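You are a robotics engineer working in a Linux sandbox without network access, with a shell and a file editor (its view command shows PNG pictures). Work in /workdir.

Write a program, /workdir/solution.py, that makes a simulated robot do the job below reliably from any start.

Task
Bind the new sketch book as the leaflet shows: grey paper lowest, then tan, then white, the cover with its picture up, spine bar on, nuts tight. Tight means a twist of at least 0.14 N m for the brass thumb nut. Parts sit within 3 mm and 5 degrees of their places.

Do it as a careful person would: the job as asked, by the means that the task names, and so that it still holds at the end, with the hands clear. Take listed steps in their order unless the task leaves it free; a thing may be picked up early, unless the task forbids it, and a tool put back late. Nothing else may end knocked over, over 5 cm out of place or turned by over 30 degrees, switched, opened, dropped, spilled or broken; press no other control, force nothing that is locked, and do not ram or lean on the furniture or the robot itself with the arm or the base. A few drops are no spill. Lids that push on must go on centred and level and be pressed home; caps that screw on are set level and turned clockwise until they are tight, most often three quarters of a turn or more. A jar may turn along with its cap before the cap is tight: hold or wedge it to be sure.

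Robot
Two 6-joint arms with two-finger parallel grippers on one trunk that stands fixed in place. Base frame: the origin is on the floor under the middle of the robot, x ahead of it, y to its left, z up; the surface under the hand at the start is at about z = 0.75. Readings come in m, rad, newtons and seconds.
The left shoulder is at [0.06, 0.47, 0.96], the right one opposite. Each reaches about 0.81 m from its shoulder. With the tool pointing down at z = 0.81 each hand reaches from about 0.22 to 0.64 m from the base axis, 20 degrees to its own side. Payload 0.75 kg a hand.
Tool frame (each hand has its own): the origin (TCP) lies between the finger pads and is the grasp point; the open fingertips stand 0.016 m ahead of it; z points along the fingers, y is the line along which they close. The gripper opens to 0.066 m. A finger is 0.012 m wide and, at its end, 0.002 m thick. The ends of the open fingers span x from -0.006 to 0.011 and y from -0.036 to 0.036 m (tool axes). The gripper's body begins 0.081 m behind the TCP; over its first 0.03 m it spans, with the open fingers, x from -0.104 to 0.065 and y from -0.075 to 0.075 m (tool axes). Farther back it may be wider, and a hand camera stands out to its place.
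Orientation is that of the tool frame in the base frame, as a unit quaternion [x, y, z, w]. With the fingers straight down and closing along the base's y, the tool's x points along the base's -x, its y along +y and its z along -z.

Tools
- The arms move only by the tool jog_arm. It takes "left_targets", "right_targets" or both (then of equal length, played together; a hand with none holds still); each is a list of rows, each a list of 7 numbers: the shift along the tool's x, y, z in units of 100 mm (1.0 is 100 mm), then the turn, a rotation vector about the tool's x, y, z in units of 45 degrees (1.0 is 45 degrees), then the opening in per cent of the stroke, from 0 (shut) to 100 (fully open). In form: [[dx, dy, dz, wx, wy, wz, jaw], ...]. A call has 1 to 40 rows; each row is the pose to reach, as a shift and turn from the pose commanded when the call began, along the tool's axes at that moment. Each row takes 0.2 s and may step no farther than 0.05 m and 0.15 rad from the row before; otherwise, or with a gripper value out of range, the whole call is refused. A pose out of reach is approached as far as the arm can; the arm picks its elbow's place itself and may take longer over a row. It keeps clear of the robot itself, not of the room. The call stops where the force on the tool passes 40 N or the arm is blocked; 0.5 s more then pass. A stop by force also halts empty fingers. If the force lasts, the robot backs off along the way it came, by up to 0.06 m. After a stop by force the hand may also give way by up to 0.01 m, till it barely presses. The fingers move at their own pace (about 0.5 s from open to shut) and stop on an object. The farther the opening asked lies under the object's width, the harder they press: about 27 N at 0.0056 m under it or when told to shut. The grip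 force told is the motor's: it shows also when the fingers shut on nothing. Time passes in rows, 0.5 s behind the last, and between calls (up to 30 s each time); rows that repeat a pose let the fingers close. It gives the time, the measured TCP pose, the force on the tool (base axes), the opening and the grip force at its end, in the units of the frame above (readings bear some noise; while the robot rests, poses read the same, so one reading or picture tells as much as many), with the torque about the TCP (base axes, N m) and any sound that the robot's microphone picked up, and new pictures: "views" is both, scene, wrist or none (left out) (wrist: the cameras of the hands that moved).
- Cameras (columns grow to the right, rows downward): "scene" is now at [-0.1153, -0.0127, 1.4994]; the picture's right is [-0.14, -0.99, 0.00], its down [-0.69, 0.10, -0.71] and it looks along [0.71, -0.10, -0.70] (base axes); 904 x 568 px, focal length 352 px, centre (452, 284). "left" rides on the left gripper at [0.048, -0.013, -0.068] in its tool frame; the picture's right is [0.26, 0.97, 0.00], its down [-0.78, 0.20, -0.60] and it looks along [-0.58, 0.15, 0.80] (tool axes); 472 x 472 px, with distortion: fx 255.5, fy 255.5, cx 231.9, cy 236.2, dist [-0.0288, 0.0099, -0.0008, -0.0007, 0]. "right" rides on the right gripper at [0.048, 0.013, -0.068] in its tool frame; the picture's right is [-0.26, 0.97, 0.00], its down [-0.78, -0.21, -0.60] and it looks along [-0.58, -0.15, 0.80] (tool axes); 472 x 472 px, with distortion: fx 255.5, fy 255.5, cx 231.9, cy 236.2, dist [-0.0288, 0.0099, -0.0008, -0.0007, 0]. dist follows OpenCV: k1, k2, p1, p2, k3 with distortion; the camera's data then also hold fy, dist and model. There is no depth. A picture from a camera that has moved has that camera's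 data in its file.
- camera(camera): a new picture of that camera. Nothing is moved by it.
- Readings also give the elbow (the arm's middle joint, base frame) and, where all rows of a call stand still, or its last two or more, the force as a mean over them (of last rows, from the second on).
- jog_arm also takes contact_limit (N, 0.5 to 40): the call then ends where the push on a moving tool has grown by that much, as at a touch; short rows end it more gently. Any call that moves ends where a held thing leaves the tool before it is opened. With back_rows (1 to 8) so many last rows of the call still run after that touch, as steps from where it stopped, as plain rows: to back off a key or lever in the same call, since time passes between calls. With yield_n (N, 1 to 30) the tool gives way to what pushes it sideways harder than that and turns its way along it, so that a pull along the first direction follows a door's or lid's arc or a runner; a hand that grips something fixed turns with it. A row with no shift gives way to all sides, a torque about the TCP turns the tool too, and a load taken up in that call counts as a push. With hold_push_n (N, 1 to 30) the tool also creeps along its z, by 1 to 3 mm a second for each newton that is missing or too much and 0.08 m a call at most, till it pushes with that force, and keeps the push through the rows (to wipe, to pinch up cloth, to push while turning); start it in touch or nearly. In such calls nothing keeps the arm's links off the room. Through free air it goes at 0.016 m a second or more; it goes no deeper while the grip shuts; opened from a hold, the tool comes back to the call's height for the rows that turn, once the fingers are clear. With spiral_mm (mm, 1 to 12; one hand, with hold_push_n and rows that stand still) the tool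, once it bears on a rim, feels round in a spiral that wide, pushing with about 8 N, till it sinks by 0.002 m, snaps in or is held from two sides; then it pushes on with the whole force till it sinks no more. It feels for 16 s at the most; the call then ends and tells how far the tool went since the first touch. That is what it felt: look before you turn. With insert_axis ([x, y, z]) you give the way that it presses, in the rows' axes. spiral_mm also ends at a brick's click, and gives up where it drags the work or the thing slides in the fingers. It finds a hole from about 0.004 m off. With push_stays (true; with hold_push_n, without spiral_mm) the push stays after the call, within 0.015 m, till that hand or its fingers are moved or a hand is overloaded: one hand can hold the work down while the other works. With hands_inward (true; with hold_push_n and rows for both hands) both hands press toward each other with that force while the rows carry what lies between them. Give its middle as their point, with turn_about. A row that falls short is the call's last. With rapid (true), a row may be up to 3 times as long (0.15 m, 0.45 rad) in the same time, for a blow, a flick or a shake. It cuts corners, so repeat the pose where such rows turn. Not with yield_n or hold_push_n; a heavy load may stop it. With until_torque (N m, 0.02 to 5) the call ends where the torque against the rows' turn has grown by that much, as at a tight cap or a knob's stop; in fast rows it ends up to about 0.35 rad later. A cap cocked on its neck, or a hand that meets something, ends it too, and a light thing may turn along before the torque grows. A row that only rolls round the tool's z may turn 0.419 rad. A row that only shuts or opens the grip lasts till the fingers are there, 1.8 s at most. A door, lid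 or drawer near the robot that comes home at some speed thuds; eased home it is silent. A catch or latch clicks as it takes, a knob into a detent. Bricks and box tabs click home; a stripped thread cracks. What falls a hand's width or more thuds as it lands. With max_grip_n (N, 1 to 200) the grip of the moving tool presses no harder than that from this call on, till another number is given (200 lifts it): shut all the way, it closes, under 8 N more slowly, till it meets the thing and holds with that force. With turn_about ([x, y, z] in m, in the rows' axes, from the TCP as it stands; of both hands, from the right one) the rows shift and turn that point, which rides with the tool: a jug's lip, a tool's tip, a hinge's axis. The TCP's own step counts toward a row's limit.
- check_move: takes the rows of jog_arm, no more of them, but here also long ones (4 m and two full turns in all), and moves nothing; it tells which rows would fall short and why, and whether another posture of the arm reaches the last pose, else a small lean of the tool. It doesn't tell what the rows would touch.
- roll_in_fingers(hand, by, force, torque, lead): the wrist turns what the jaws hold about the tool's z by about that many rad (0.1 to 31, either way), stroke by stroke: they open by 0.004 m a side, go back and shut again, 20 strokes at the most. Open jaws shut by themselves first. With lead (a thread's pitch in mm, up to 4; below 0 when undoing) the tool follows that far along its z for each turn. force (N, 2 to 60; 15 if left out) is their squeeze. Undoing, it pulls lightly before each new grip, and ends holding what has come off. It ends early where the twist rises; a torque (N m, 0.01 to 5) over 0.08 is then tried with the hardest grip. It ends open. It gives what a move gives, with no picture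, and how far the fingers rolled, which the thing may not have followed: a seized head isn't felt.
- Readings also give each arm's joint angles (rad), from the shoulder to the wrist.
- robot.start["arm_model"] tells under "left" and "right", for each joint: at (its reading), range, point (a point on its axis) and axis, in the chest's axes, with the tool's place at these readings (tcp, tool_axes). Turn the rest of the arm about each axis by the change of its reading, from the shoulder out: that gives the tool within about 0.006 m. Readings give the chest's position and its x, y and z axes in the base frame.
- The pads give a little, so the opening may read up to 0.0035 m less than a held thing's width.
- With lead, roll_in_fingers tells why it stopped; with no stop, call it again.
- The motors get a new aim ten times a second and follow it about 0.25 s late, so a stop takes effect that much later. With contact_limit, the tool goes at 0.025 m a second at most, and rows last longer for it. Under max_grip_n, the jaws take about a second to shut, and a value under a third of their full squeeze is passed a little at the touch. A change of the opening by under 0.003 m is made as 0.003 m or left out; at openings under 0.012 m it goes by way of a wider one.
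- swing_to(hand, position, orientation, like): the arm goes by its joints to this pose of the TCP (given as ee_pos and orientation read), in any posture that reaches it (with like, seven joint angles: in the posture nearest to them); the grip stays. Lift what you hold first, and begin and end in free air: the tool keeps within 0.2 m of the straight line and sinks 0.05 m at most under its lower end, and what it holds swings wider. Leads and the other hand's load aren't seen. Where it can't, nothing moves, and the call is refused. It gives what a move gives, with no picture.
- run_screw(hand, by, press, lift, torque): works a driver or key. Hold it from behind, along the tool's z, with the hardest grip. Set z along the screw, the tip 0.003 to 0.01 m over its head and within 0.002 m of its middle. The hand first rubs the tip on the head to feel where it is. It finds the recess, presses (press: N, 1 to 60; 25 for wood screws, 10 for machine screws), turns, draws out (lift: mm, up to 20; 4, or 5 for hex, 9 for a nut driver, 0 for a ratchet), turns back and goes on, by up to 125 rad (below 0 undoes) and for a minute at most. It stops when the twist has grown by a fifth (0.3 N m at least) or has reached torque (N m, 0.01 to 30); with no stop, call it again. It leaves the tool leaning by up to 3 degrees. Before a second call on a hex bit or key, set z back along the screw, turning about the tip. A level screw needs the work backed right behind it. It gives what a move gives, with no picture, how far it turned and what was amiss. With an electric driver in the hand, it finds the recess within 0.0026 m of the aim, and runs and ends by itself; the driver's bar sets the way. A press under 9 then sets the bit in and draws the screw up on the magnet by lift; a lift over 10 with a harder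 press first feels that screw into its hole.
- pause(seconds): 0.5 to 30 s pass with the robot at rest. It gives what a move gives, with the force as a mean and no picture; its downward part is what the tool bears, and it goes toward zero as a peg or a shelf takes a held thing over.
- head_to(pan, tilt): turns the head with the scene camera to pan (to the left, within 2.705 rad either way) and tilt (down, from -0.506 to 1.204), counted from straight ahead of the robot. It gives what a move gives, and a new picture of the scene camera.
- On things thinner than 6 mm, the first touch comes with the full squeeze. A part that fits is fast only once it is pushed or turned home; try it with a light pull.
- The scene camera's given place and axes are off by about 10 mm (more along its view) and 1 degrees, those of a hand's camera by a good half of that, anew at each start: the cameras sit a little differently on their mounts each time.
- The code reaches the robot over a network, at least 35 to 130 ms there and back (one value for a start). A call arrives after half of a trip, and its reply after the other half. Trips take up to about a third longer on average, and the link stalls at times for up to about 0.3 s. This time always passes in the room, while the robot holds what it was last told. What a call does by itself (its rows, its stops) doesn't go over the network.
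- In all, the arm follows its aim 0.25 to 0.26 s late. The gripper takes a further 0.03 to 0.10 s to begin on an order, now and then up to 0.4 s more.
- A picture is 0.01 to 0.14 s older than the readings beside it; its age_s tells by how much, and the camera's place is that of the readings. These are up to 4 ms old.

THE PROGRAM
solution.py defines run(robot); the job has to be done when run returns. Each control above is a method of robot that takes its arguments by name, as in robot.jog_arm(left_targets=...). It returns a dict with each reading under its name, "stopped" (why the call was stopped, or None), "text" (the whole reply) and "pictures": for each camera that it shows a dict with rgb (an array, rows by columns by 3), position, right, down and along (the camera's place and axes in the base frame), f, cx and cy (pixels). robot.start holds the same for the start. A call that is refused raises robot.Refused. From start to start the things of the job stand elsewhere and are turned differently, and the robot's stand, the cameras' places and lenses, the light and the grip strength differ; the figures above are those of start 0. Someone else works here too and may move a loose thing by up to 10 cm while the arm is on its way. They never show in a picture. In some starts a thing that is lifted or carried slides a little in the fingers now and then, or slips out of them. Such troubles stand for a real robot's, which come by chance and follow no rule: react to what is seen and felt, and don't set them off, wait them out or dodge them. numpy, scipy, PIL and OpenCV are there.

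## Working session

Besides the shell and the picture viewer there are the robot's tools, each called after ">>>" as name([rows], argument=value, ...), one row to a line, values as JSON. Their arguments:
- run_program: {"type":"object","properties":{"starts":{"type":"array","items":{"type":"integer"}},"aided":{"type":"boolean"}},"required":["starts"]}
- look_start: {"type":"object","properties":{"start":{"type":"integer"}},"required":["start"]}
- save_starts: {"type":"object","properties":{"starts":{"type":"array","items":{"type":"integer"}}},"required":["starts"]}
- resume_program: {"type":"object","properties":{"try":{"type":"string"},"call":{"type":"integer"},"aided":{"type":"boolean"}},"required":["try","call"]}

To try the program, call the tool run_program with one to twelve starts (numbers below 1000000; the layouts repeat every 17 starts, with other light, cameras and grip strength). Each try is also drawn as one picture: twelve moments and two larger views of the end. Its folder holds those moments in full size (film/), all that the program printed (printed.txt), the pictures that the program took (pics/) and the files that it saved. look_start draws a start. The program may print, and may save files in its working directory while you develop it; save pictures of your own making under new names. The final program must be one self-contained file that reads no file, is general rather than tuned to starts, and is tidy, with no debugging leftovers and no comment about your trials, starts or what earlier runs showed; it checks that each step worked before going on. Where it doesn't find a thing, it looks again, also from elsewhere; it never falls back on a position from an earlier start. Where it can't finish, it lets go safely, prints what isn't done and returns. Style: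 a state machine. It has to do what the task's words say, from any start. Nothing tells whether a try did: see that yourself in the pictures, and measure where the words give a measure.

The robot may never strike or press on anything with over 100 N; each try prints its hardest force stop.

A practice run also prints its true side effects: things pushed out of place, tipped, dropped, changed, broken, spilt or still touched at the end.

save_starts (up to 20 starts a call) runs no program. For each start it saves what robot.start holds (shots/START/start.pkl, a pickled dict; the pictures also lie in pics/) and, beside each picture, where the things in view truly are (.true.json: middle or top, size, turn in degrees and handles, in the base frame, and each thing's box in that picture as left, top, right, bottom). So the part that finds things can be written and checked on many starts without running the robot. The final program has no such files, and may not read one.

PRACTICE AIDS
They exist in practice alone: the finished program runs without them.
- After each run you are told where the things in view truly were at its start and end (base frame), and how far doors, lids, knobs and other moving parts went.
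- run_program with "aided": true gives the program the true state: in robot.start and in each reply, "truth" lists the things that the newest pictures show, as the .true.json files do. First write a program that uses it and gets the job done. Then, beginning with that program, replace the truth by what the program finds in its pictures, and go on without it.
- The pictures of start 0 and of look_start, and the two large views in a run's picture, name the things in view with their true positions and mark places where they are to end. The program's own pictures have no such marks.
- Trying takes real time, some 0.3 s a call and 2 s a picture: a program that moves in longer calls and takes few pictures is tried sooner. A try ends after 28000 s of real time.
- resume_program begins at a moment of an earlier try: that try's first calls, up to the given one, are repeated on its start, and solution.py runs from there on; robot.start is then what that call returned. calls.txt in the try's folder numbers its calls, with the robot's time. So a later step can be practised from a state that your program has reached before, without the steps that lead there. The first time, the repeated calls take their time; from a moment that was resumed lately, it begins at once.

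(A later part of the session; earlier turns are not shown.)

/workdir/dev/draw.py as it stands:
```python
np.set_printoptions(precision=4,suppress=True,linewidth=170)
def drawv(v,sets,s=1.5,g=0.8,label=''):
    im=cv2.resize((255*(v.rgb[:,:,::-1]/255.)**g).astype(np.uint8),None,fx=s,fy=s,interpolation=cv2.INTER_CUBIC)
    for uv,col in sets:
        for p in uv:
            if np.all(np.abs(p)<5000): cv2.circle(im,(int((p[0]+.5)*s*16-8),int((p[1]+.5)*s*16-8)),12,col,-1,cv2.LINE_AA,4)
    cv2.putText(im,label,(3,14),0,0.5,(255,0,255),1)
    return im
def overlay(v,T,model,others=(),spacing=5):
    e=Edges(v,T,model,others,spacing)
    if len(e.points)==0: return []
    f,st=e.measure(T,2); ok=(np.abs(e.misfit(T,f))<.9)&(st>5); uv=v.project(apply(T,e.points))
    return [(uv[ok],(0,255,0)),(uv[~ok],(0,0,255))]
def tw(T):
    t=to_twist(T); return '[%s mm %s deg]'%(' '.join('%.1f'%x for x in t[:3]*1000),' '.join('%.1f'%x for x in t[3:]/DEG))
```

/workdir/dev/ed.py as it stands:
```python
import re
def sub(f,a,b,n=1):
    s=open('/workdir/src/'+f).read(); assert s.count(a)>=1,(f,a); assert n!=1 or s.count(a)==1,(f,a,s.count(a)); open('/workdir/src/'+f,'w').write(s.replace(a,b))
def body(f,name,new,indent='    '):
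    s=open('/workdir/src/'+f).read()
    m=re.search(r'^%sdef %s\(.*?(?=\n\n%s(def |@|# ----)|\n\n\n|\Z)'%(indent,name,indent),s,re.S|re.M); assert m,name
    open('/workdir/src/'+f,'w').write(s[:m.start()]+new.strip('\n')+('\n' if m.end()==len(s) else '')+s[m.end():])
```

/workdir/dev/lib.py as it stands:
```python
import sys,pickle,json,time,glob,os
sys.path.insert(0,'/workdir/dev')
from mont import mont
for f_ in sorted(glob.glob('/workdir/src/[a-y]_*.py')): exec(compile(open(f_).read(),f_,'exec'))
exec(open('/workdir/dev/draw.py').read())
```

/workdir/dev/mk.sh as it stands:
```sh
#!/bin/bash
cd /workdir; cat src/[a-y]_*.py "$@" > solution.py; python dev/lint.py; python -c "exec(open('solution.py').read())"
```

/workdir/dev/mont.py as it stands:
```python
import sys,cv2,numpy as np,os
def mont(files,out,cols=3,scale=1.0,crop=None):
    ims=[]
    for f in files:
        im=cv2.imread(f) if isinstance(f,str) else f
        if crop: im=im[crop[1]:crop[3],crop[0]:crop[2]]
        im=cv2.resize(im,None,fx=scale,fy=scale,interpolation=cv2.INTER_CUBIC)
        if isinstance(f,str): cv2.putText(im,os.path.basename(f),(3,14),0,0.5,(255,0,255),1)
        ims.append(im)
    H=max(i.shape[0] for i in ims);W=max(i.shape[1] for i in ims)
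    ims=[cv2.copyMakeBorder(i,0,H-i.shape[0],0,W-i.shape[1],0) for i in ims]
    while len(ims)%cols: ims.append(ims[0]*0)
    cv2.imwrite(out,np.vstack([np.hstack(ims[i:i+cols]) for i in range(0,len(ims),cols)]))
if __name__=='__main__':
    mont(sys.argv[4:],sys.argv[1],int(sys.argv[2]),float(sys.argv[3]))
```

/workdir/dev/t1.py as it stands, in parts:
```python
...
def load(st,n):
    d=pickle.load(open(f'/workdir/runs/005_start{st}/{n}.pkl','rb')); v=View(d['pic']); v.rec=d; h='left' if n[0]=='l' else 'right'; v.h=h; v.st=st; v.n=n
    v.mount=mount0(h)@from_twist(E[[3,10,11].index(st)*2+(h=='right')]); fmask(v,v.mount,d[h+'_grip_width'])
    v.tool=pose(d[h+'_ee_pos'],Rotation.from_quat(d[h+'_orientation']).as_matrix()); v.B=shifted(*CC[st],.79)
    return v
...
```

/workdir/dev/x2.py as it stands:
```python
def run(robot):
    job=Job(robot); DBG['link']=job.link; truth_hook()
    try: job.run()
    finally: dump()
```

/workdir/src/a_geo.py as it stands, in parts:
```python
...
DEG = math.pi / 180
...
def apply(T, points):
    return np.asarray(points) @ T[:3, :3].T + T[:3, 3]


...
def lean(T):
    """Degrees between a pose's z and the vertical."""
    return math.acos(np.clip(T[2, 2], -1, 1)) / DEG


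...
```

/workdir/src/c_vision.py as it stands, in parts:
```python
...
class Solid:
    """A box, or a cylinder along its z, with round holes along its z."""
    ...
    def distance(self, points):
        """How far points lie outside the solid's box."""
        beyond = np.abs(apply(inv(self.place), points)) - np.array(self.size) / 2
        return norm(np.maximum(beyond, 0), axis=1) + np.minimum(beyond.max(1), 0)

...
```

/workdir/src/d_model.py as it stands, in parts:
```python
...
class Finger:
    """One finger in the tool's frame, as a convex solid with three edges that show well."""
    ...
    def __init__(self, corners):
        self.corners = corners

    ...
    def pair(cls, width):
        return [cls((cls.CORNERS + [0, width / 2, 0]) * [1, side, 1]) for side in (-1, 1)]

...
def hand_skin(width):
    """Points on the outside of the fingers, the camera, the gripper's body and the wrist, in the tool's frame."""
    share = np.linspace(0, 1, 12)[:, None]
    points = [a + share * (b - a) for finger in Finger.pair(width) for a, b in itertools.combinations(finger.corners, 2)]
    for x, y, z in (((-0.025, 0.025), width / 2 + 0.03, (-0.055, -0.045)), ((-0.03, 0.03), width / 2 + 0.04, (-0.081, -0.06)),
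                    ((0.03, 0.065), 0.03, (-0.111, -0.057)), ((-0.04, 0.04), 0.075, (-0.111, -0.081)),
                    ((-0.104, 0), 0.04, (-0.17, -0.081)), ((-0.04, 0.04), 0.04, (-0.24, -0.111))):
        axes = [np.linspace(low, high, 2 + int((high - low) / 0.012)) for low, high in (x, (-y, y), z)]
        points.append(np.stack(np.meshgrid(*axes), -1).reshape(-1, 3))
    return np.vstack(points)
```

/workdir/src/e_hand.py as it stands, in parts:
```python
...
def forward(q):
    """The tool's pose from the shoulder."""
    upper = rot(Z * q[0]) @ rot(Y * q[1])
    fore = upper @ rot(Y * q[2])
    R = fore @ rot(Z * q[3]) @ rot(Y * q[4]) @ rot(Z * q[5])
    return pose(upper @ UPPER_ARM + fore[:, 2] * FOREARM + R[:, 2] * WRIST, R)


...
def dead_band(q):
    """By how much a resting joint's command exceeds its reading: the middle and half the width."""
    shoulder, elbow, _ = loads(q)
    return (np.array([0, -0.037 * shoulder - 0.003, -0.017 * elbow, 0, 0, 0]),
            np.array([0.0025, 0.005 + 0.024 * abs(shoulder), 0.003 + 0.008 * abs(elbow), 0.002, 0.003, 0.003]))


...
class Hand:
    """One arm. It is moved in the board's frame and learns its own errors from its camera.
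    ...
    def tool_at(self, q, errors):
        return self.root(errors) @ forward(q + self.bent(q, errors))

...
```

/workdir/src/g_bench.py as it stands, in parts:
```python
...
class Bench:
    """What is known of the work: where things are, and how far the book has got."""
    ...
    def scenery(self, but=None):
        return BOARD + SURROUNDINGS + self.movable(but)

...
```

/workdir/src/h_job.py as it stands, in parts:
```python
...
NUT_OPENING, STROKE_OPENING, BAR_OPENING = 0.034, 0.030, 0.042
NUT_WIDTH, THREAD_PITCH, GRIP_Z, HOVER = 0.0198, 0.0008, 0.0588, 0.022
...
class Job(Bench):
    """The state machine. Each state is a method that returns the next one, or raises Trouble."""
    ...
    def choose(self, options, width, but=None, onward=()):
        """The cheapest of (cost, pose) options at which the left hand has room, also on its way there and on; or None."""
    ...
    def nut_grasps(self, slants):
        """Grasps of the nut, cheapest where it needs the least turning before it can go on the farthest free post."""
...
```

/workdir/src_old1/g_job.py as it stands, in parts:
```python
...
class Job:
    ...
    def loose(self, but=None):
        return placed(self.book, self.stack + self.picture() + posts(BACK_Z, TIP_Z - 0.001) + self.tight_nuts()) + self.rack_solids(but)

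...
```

```bash
cd /workdir && python - <<'E'
exec(open('dev/lib.py').read())
ms=pickle.load(open('runs/042_start25/moves.pkl','rb'))
for m in ms:
    if 524<m['t']<538:
        T=forward(m['q']); C=forward(m['c'])
        mid,half=dead_band(m['q'])
        print(m['side'][0],'%.1f'%m['t'],(m['q']/DEG).round(1),'tcp',(T[:3,3]*1000).round(1),'cmd',(C[:3,3]*1000).round(1),'z',T[:3,2].round(2),'c-q-mid',((m['c']-m['q']-mid)*1e3).round().astype(int),m['w'])
s,name=pickle.load(open('runs/042_start25/state379.pkl','rb'))
print(s['extra']['loose'])
E
python dev/show.py 042_start25 3 1 v112 v113 521 523
```

```text
l 525.6 [-42.3  38.1  78.   18.1  94.2  30. ] tcp [ 341.3 -226.7  -96.3] cmd [ 343.3 -230.4  -90.6] z [-0.15  0.55 -0.82] c-q-mid [-6 18 -8  6  4 -1] 0.0339
l 527.0 [-42.5  44.8  79.6  18.   86.2  26.8] tcp [ 340.2 -228.4 -162.6] cmd [ 341.2 -230.1 -164.5] z [-0.15  0.55 -0.82] c-q-mid [-3 31  0  3 -6 -9] 0.0339
l 528.4 [-41.9  44.1  82.   18.2  82.1  26.7] tcp [ 343.1 -224.6 -170.9] cmd [ 340.5 -213.7 -180.8] z [-0.12  0.53 -0.84] c-q-mid [  9  48  17  15   3 -17] 0.0339
l 529.8 [-41.5  44.   83.1  18.4  80.9  26.7] tcp [ 343.1 -220.2 -174.9] cmd [ 337.3 -204.9 -190.6] z [-0.12  0.52 -0.84] c-q-mid [ 10  61  25  19   3 -23] 0.0339
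l 530.7 [-41.3  44.   83.5  18.6  81.1  26.7] tcp [ 342.1 -216.8 -175.4] cmd [ 335.3 -201.6 -190.6] z [-0.13  0.53 -0.84] c-q-mid [  9  60  25  18   7 -26] 0.0339
l 531.6 [-41.2  44.   83.7  18.7  81.3  26.6] tcp [ 341.2 -214.6 -175.6] cmd [ 335.  -200.3 -190.9] z [-0.13  0.54 -0.83] c-q-mid [  8  60  24  18   4 -27] 0.0339
l 532.6 [-41.2  43.9  83.8  18.8  81.1  26.5] tcp [ 341.7 -214.6 -175.4] cmd [ 336.  -200.7 -191.5] z [-0.13  0.54 -0.83] c-q-mid [  9  62  22  18   1 -28] 0.0339
l 533.5 [-41.1  43.8  84.2  18.9  80.7  26.3] tcp [ 341.7 -213.1 -176.2] cmd [ 335.7 -199.9 -190.6] z [-0.13  0.53 -0.84] c-q-mid [  7  64  14  17  15 -26] 0.0339
l 534.5 [-41.1  43.9  84.1  19.2  81.2  26.5] tcp [ 341.6 -211.7 -175.6] cmd [ 340.3 -203.7 -188. ] z [-0.13  0.54 -0.83] c-q-mid [  7  62  -1  13   7 -31] 0.0339
l 535.8 [-41.1  44.   83.8  19.3  81.4  26.6] tcp [ 342.5 -211.9 -175.1] cmd [ 340.3 -203.7 -188. ] z [-0.13  0.55 -0.83] c-q-mid [  7  60   4  11   3 -32] 0.0
l 537.2 [-41.   44.   83.8  19.3  81.3  26.7] tcp [ 342.9 -211.8 -175.3] cmd [ 340.3 -203.7 -188. ] z [-0.13  0.54 -0.83] c-q-mid [  6  60   4  11   5 -34] 0.012
[[-1.     -0.      0.     -0.0733]
 [-0.      1.     -0.      0.2658]
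 [-0.      0.     -1.      0.0068]
 [ 0.      0.      0.      1.    ]]
```

View /workdir/v/a.png

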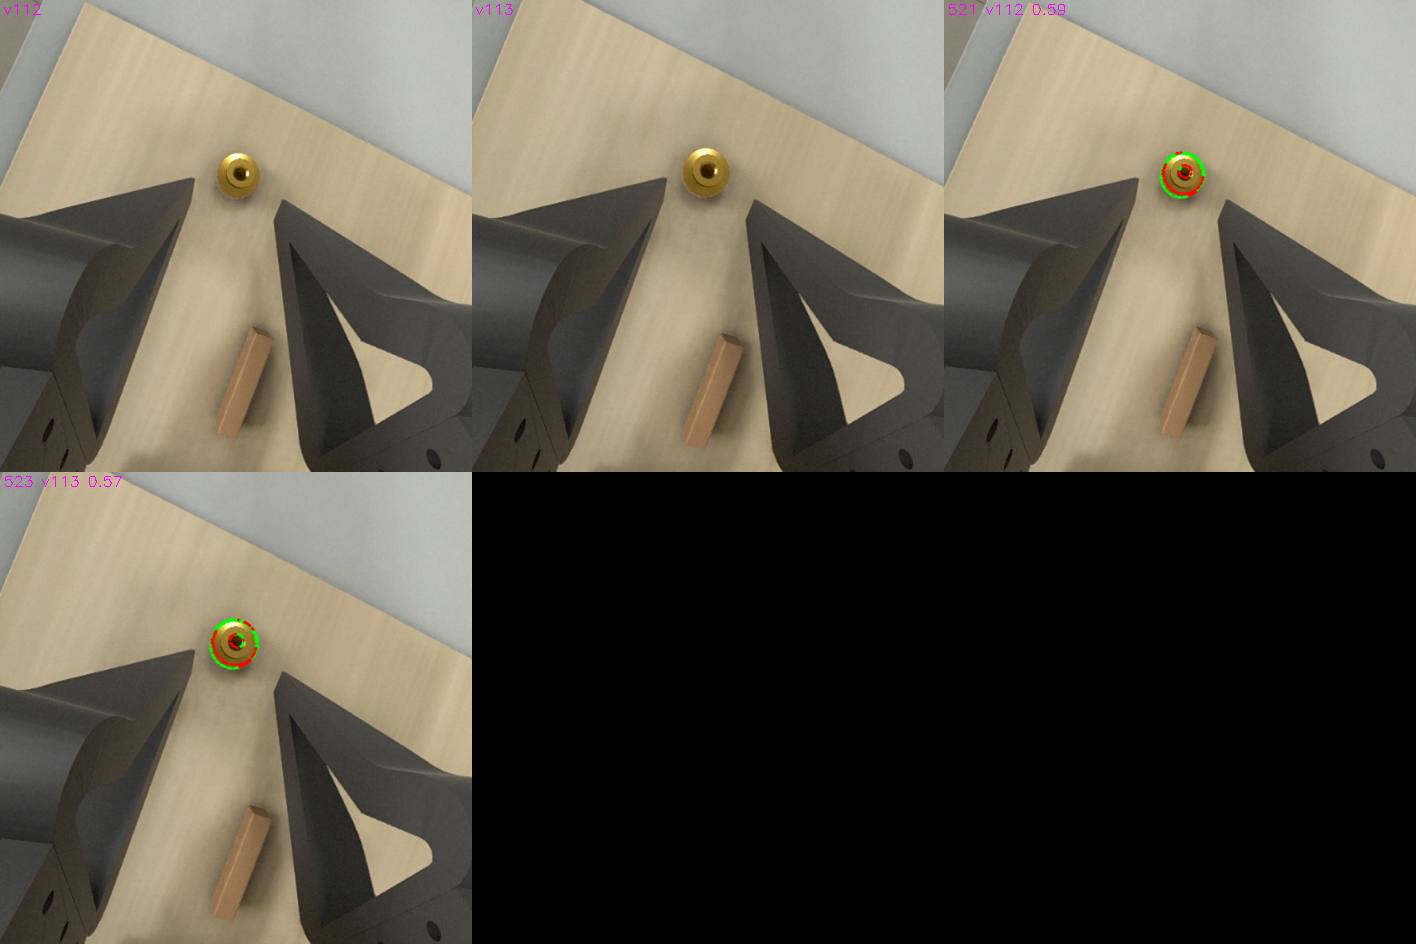

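```bash
cd /workdir && cat dev/lib.py | head -20; python - <<'E'
exec(open('dev/lib.py').read())
ms=pickle.load(open('runs/042_start25/moves.pkl','rb'))
s,name=pickle.load(open('runs/042_start25/state392.pkl','rb'))
class L: pass
job=Bench(); job.book=s['book']; job.rack=s['rack']; job.stack=[Solid(*t) for t in s['stack']]; job.__dict__.update(s['extra'])
h=Hand.__new__(Hand); h.__dict__.update(s['hands']['left'])
for m in ms:
    if 526<m['t']<536:
        T=h.tool_at(m['q'],h.errors)
        pts=apply(T,hand_skin(0.034)); 
        d=np.array([o.distance(pts) for o in job.scenery()])
        k,i=np.unravel_index(d.argmin(),d.shape)
        box=np.stack(np.meshgrid(np.linspace(-.104,.065,30),np.linspace(-.075,.075,30),np.linspace(-.111,-.081,4)),-1).reshape(-1,3)
        d2=np.array([o.distance(apply(T,box)) for o in job.scenery()]); k2,i2=np.unravel_index(d2.argmin(),d2.shape)
        print('%.1f'%m['t'],(T[:3,3]*1e3).round(1),'skin',round(d.min()*1e3,1),k,(hand_skin(0.034)[i]*1e3).round(),(pts[i]*1e3).round(),'box',round(d2.min()*1e3,1),k2,(box[i2]*1e3).round())
print(T.round(2))
E
grep -n "^38[3-9]\|^39[0-2]" runs/042_start25/calls.txt | cut -c1-300
```

```text
import sys,pickle,json,time,glob,os
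sys.path.insert(0,'/workdir/dev')
from mont import mont
for f_ in sorted(glob.glob('/workdir/src/[a-y]_*.py')): exec(compile(open(f_).read(),f_,'exec'))
exec(open('/workdir/dev/draw.py').read())
527.0 [-70.  237.1  40.4] skin 5.0 19 [-104.  -17.  -92.] [-63.  98.  50.] box 3.8 20 [-104.  -18. -101.]
528.4 [-67.2 241.   31.9] skin 3.6 20 [-104.  -17. -103.] [-61.  95.  55.] box 3.3 20 [-104.  -23. -101.]
529.8 [-67.2 245.4  28. ] skin 7.0 20 [-104.  -29. -103.] [-72.  98.  52.] box 5.3 20 [-104.  -23. -111.]
530.7 [-68.1 248.8  27.5] skin 7.1 20 [-104.  -17. -114.] [-61.  97.  59.] box 5.9 20 [-104.  -23. -111.]
531.6 [-69.1 251.1  27.4] skin 7.4 20 [-104.  -29. -114.] [-72.  97.  58.] box 7.4 20 [-104.  -23. -111.]
532.6 [-68.5 251.   27.6] skin 7.7 20 [-104.  -29. -114.] [-72.  97.  58.] box 7.6 20 [-104.  -23. -111.]
533.5 [-68.5 252.4  26.8] skin 8.1 20 [-104.  -29. -114.] [-72.  98.  57.] box 8.8 20 [-104.  -23. -111.]
534.5 [-68.5 253.8  27.5] skin 8.8 20 [-104.  -29. -114.] [-72.  99.  57.] box 9.8 20 [-104.  -23. -111.]
535.8 [-67.7 253.6  28. ] skin 8.3 20 [-104.  -29. -114.] [-71.  99.  57.] box 9.4 20 [-104.  -28. -111.]
[[-0.14  0.99 -0.09 -0.07]
 [ 0.79  0.16  0.59  0.25]
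 [ 0.6   0.01 -0.8   0.03]
 [ 0.    0.    0.    1.  ]]
383:383 527.0 s camera
384:384 528.4 s jog_arm
385:385 528.4 s camera
386:386 529.8 s jog_arm
387:387 530.7 s jog_arm
388:388 531.6 s jog_arm
389:389 532.6 s jog_arm
390:390 533.5 s jog_arm
391:391 534.5 s jog_arm
392:392 535.8 s jog_arm
```

```bash
cd /workdir && ls runs/042_start25 | grep -v "^v[0-9]\|^state" ; ls runs/042_start25/film; python - <<'E'
import cv2,glob
fs=sorted(glob.glob('runs/042_start25/film/*'))
print(cv2.imread(fs[0]).shape)
import numpy as np
ims=[cv2.imread(f) for f in fs[:12]]
h,w=ims[0].shape[:2]
ims=[cv2.resize(i,(640,int(640*h/w))) for i in ims[1:10]]
cv2.imwrite('v/a.png',np.vstack([np.hstack(ims[k:k+3]) for k in (0,3,6)]))
E
```

```text
calls.txt
film
film.png
fits.pkl
log.txt
moves.pkl
pics
printed.txt
solution.py
truths.pkl
00_0s.png
01_42s.png
02_79s.png
03_131s.png
04_209s.png
05_288s.png
06_447s.png
07_587s.png
08_724s.png
09_894s.png
10_1047s.png
11_1258s.png
(400, 640, 3)
```

View /workdir/v/a.png

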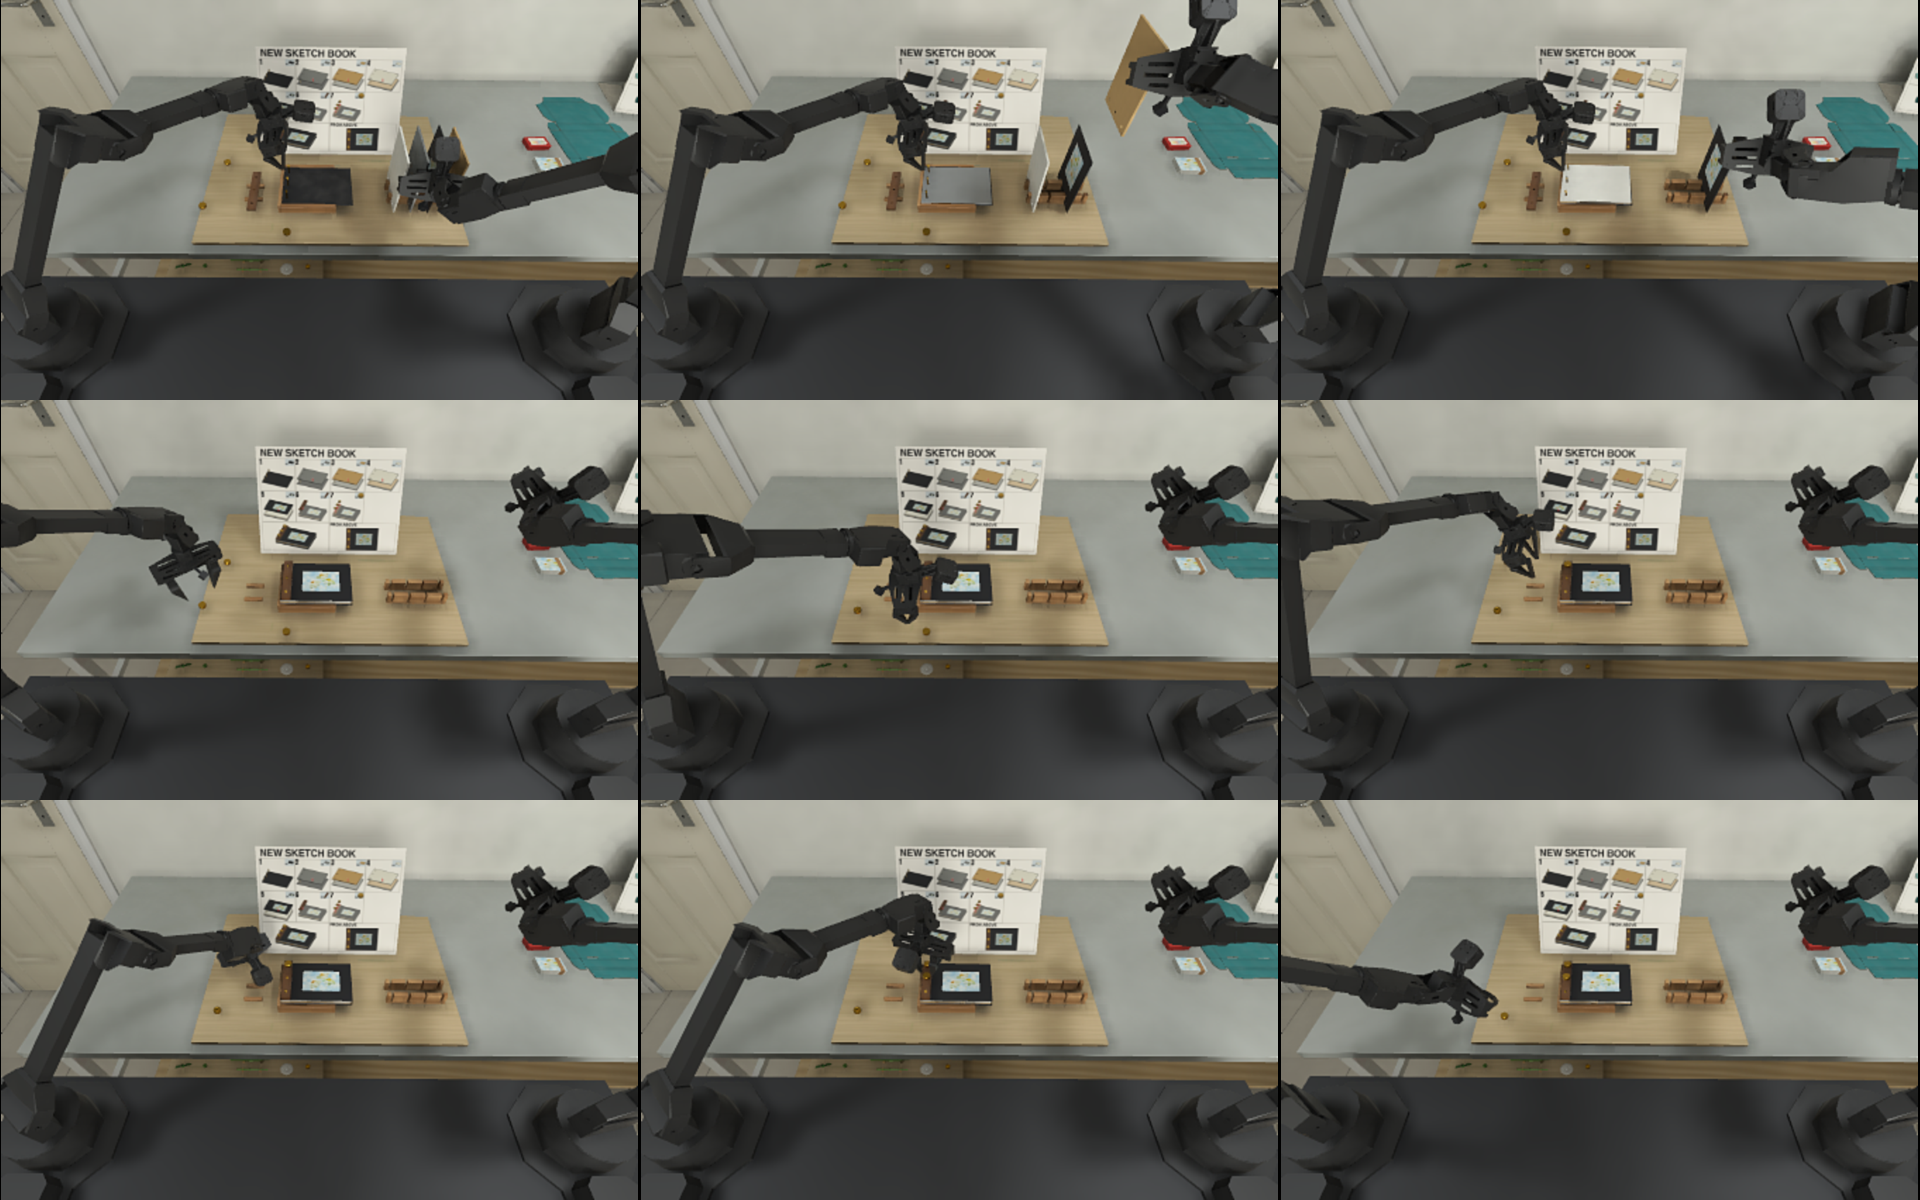

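```bash
cd /workdir && python - <<'E'
exec(open('dev/ed.py').read())
sub('d_model.py',"((-0.104, 0), 0.04, (-0.17, -0.081)), ((-0.04, 0.04), 0.04, (-0.24, -0.111))):","((-0.108, 0), 0.04, (-0.17, -0.078)), ((-0.14, -0.11), 0.04, (-0.18, -0.10)),\n                    ((-0.04, 0.04), 0.04, (-0.24, -0.111))):")
E
cat > dev/n21.py <<'E'
exec(open('/workdir/dev/lib.py').read())
say=lambda *a:None
new=hand_skin
@functools.cache
def old(width):
    share = np.linspace(0, 1, 12)[:, None]
    points = [a + share * (b - a) for finger in Finger.pair(width) for a, b in itertools.combinations(finger.corners, 2)]
    for x, y, z in (((-0.025, 0.025), width / 2 + 0.03, (-0.055, -0.045)), ((-0.03, 0.03), width / 2 + 0.04, (-0.081, -0.06)),
                    ((0.03, 0.065), 0.03, (-0.111, -0.057)), ((-0.04, 0.04), 0.075, (-0.111, -0.081)),
                    ((-0.104, 0), 0.04, (-0.17, -0.081)), ((-0.04, 0.04), 0.04, (-0.24, -0.111))):
        axes = [np.linspace(low, high, 2 + int((high - low) / 0.012)) for low, high in (x, (-y, y), z)]
        points.append(np.stack(np.meshgrid(*axes), -1).reshape(-1, 3))
    return np.vstack(points)
def load(f):
    s,name=pickle.load(open(f,'rb'))
    job=Job.__new__(Job); Bench.__init__(job); job.book=s['book']; job.rack=s['rack']; job.held=s['held']; job.stack=[Solid(*t) for t in s['stack']]; job.__dict__.update(s['extra'])
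    for side in('left','right'):
        h=Hand.__new__(Hand); h.__dict__.update(s['hands'][side]); setattr(job,side,h)
    return job,name
if __name__=='__main__':
  for f in sorted(sum((glob.glob('/workdir/runs/%s*/state*.pkl'%r) for r in sys.argv[1:]),[])):
    try: job,name=load(f)
    except Exception as e: continue
    if name!='take_nut': continue
    res=[]
    for hand_skin in (old,new):
        for opening, slants in ((NUT_OPENING, [0]), (NUT_WIDTH + 0.008, range(-24, 25, 8))):
            g=job.choose(job.nut_grasps(slants), opening, job.loose[:3, 3])
            if g is not None: break
        res.append(None if g is None else (len(slants),g[:3,2].round(2).tolist(),g[:3,0].round(1).tolist()))
    print(f[14:],(job.loose[:3,3]*1e3).round(),round(lean(job.loose)),'same' if res[0]==res[1] else res)
E
python dev/n21.py 034 035 036 037 038 039 040 041 042 | grep -v same; python dev/n21.py 042 | wc -l
```

```text
034_start13/state305.pkl [ 80. 136.   6.] 0 [(1, [0.0, -0.0, -1.0], [-0.9, 0.3, -0.0]), (1, [0.0, -0.0, -1.0], [-0.2, 1.0, -0.0])]
035_start16/state383.pkl [119. 101.   6.] 0 [(1, [0.1, -0.15, -0.98], [-0.5, 0.8, -0.2]), (1, [0.07, -0.16, -0.98], [-0.4, 0.9, -0.2])]
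035_start2/state360.pkl [140. 222.   6.] 0 [(1, [0.33, -0.07, -0.94], [-0.9, 0.2, -0.3]), (1, [0.32, -0.13, -0.94], [-0.9, 0.3, -0.3])]
038_start9/state332.pkl [105.  76.   6.] 0 [(7, [0.2, -0.23, -0.95], [-0.9, 0.4, -0.3]), (7, [0.2, -0.19, -0.96], [0.9, -0.2, 0.2])]
039_start9/state332.pkl [105.  76.   6.] 0 [(7, [0.2, -0.23, -0.95], [-0.9, 0.4, -0.3]), (7, [0.2, -0.19, -0.96], [0.9, -0.2, 0.2])]
042_start18/state403.pkl [ 88. 142.   7.] 0 [(1, [0.03, -0.02, -1.0], [-0.8, 0.6, -0.0]), (1, [0.05, -0.05, -1.0], [-0.6, 0.8, -0.1])]
042_start22/state323.pkl [160. 258.   6.] 0 [(1, [0.09, -0.04, -0.99], [-0.9, 0.4, -0.1]), (1, [0.1, -0.03, -0.99], [-1.0, 0.3, -0.1])]
042_start25/state379.pkl [-73. 266.   7.] 180 [(1, [-0.11, 0.61, -0.79], [-0.1, 0.8, 0.6]), (1, [0.21, 0.58, -0.79], [0.3, 0.7, 0.6])]
042_start25/state414.pkl [128. 241.   7.] 180 [(1, [0.49, 0.38, -0.79], [0.6, 0.5, 0.6]), (1, [-0.13, -0.6, -0.79], [-0.2, -0.8, 0.6])]
042_start25/state443.pkl [-81. 169.  10.] 85 [(1, [-0.28, 0.25, -0.93], [-0.7, 0.6, 0.4]), (1, [-0.26, 0.23, -0.94], [-0.7, 0.6, 0.3])]
042_start25/state584.pkl [-73. 266.   7.] 180 [(1, [-0.39, 0.47, -0.79], [-0.5, 0.6, 0.6]), (1, [-0.53, 0.31, -0.79], [-0.7, 0.4, 0.6])]
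042_start25/state611.pkl [-92. 239.  10.] 85 [(1, [-0.51, 0.35, -0.79], [-0.7, 0.4, 0.6]), (1, [-0.39, 0.26, -0.88], [-0.7, 0.5, 0.5])]
042_start25/state687.pkl [-91. 245.  10.] 85 [(1, [-0.51, 0.34, -0.79], [-0.7, 0.4, 0.6]), (1, [-0.46, 0.31, -0.83], [-0.7, 0.5, 0.6])]
30
```

```bash
cd /workdir && dev/mk.sh dev/z_debug.py dev/x2.py && cat dev/sum.sh && df -h /workdir | tail -1 && du -sh runs
```

```text
#!/bin/bash
for d in /workdir/runs/$1*; do echo "#### $d"; grep "==\|TROUBLE\|STOPPED\|SOUND\|twists\|spots\|rest \|not placed" $d/log.txt | sed 's/np.float64//g; s/stopped in row//' | awk '/== turn_nut/{n++; next} /== (carry|bring|release|thread|check_part|take_plate|recover|survey|study_rack|find_board)/{next} {if(n){printf "turn x%d | ",n;n=0}; printf "%s | ", substr($0,1,130)} END{print ""}' | sed 's/ [0-9]*s\] */] /g; s/== //g'; done
/dev/vda        252G  6.5G   75G   8% /
4.9G	runs
```

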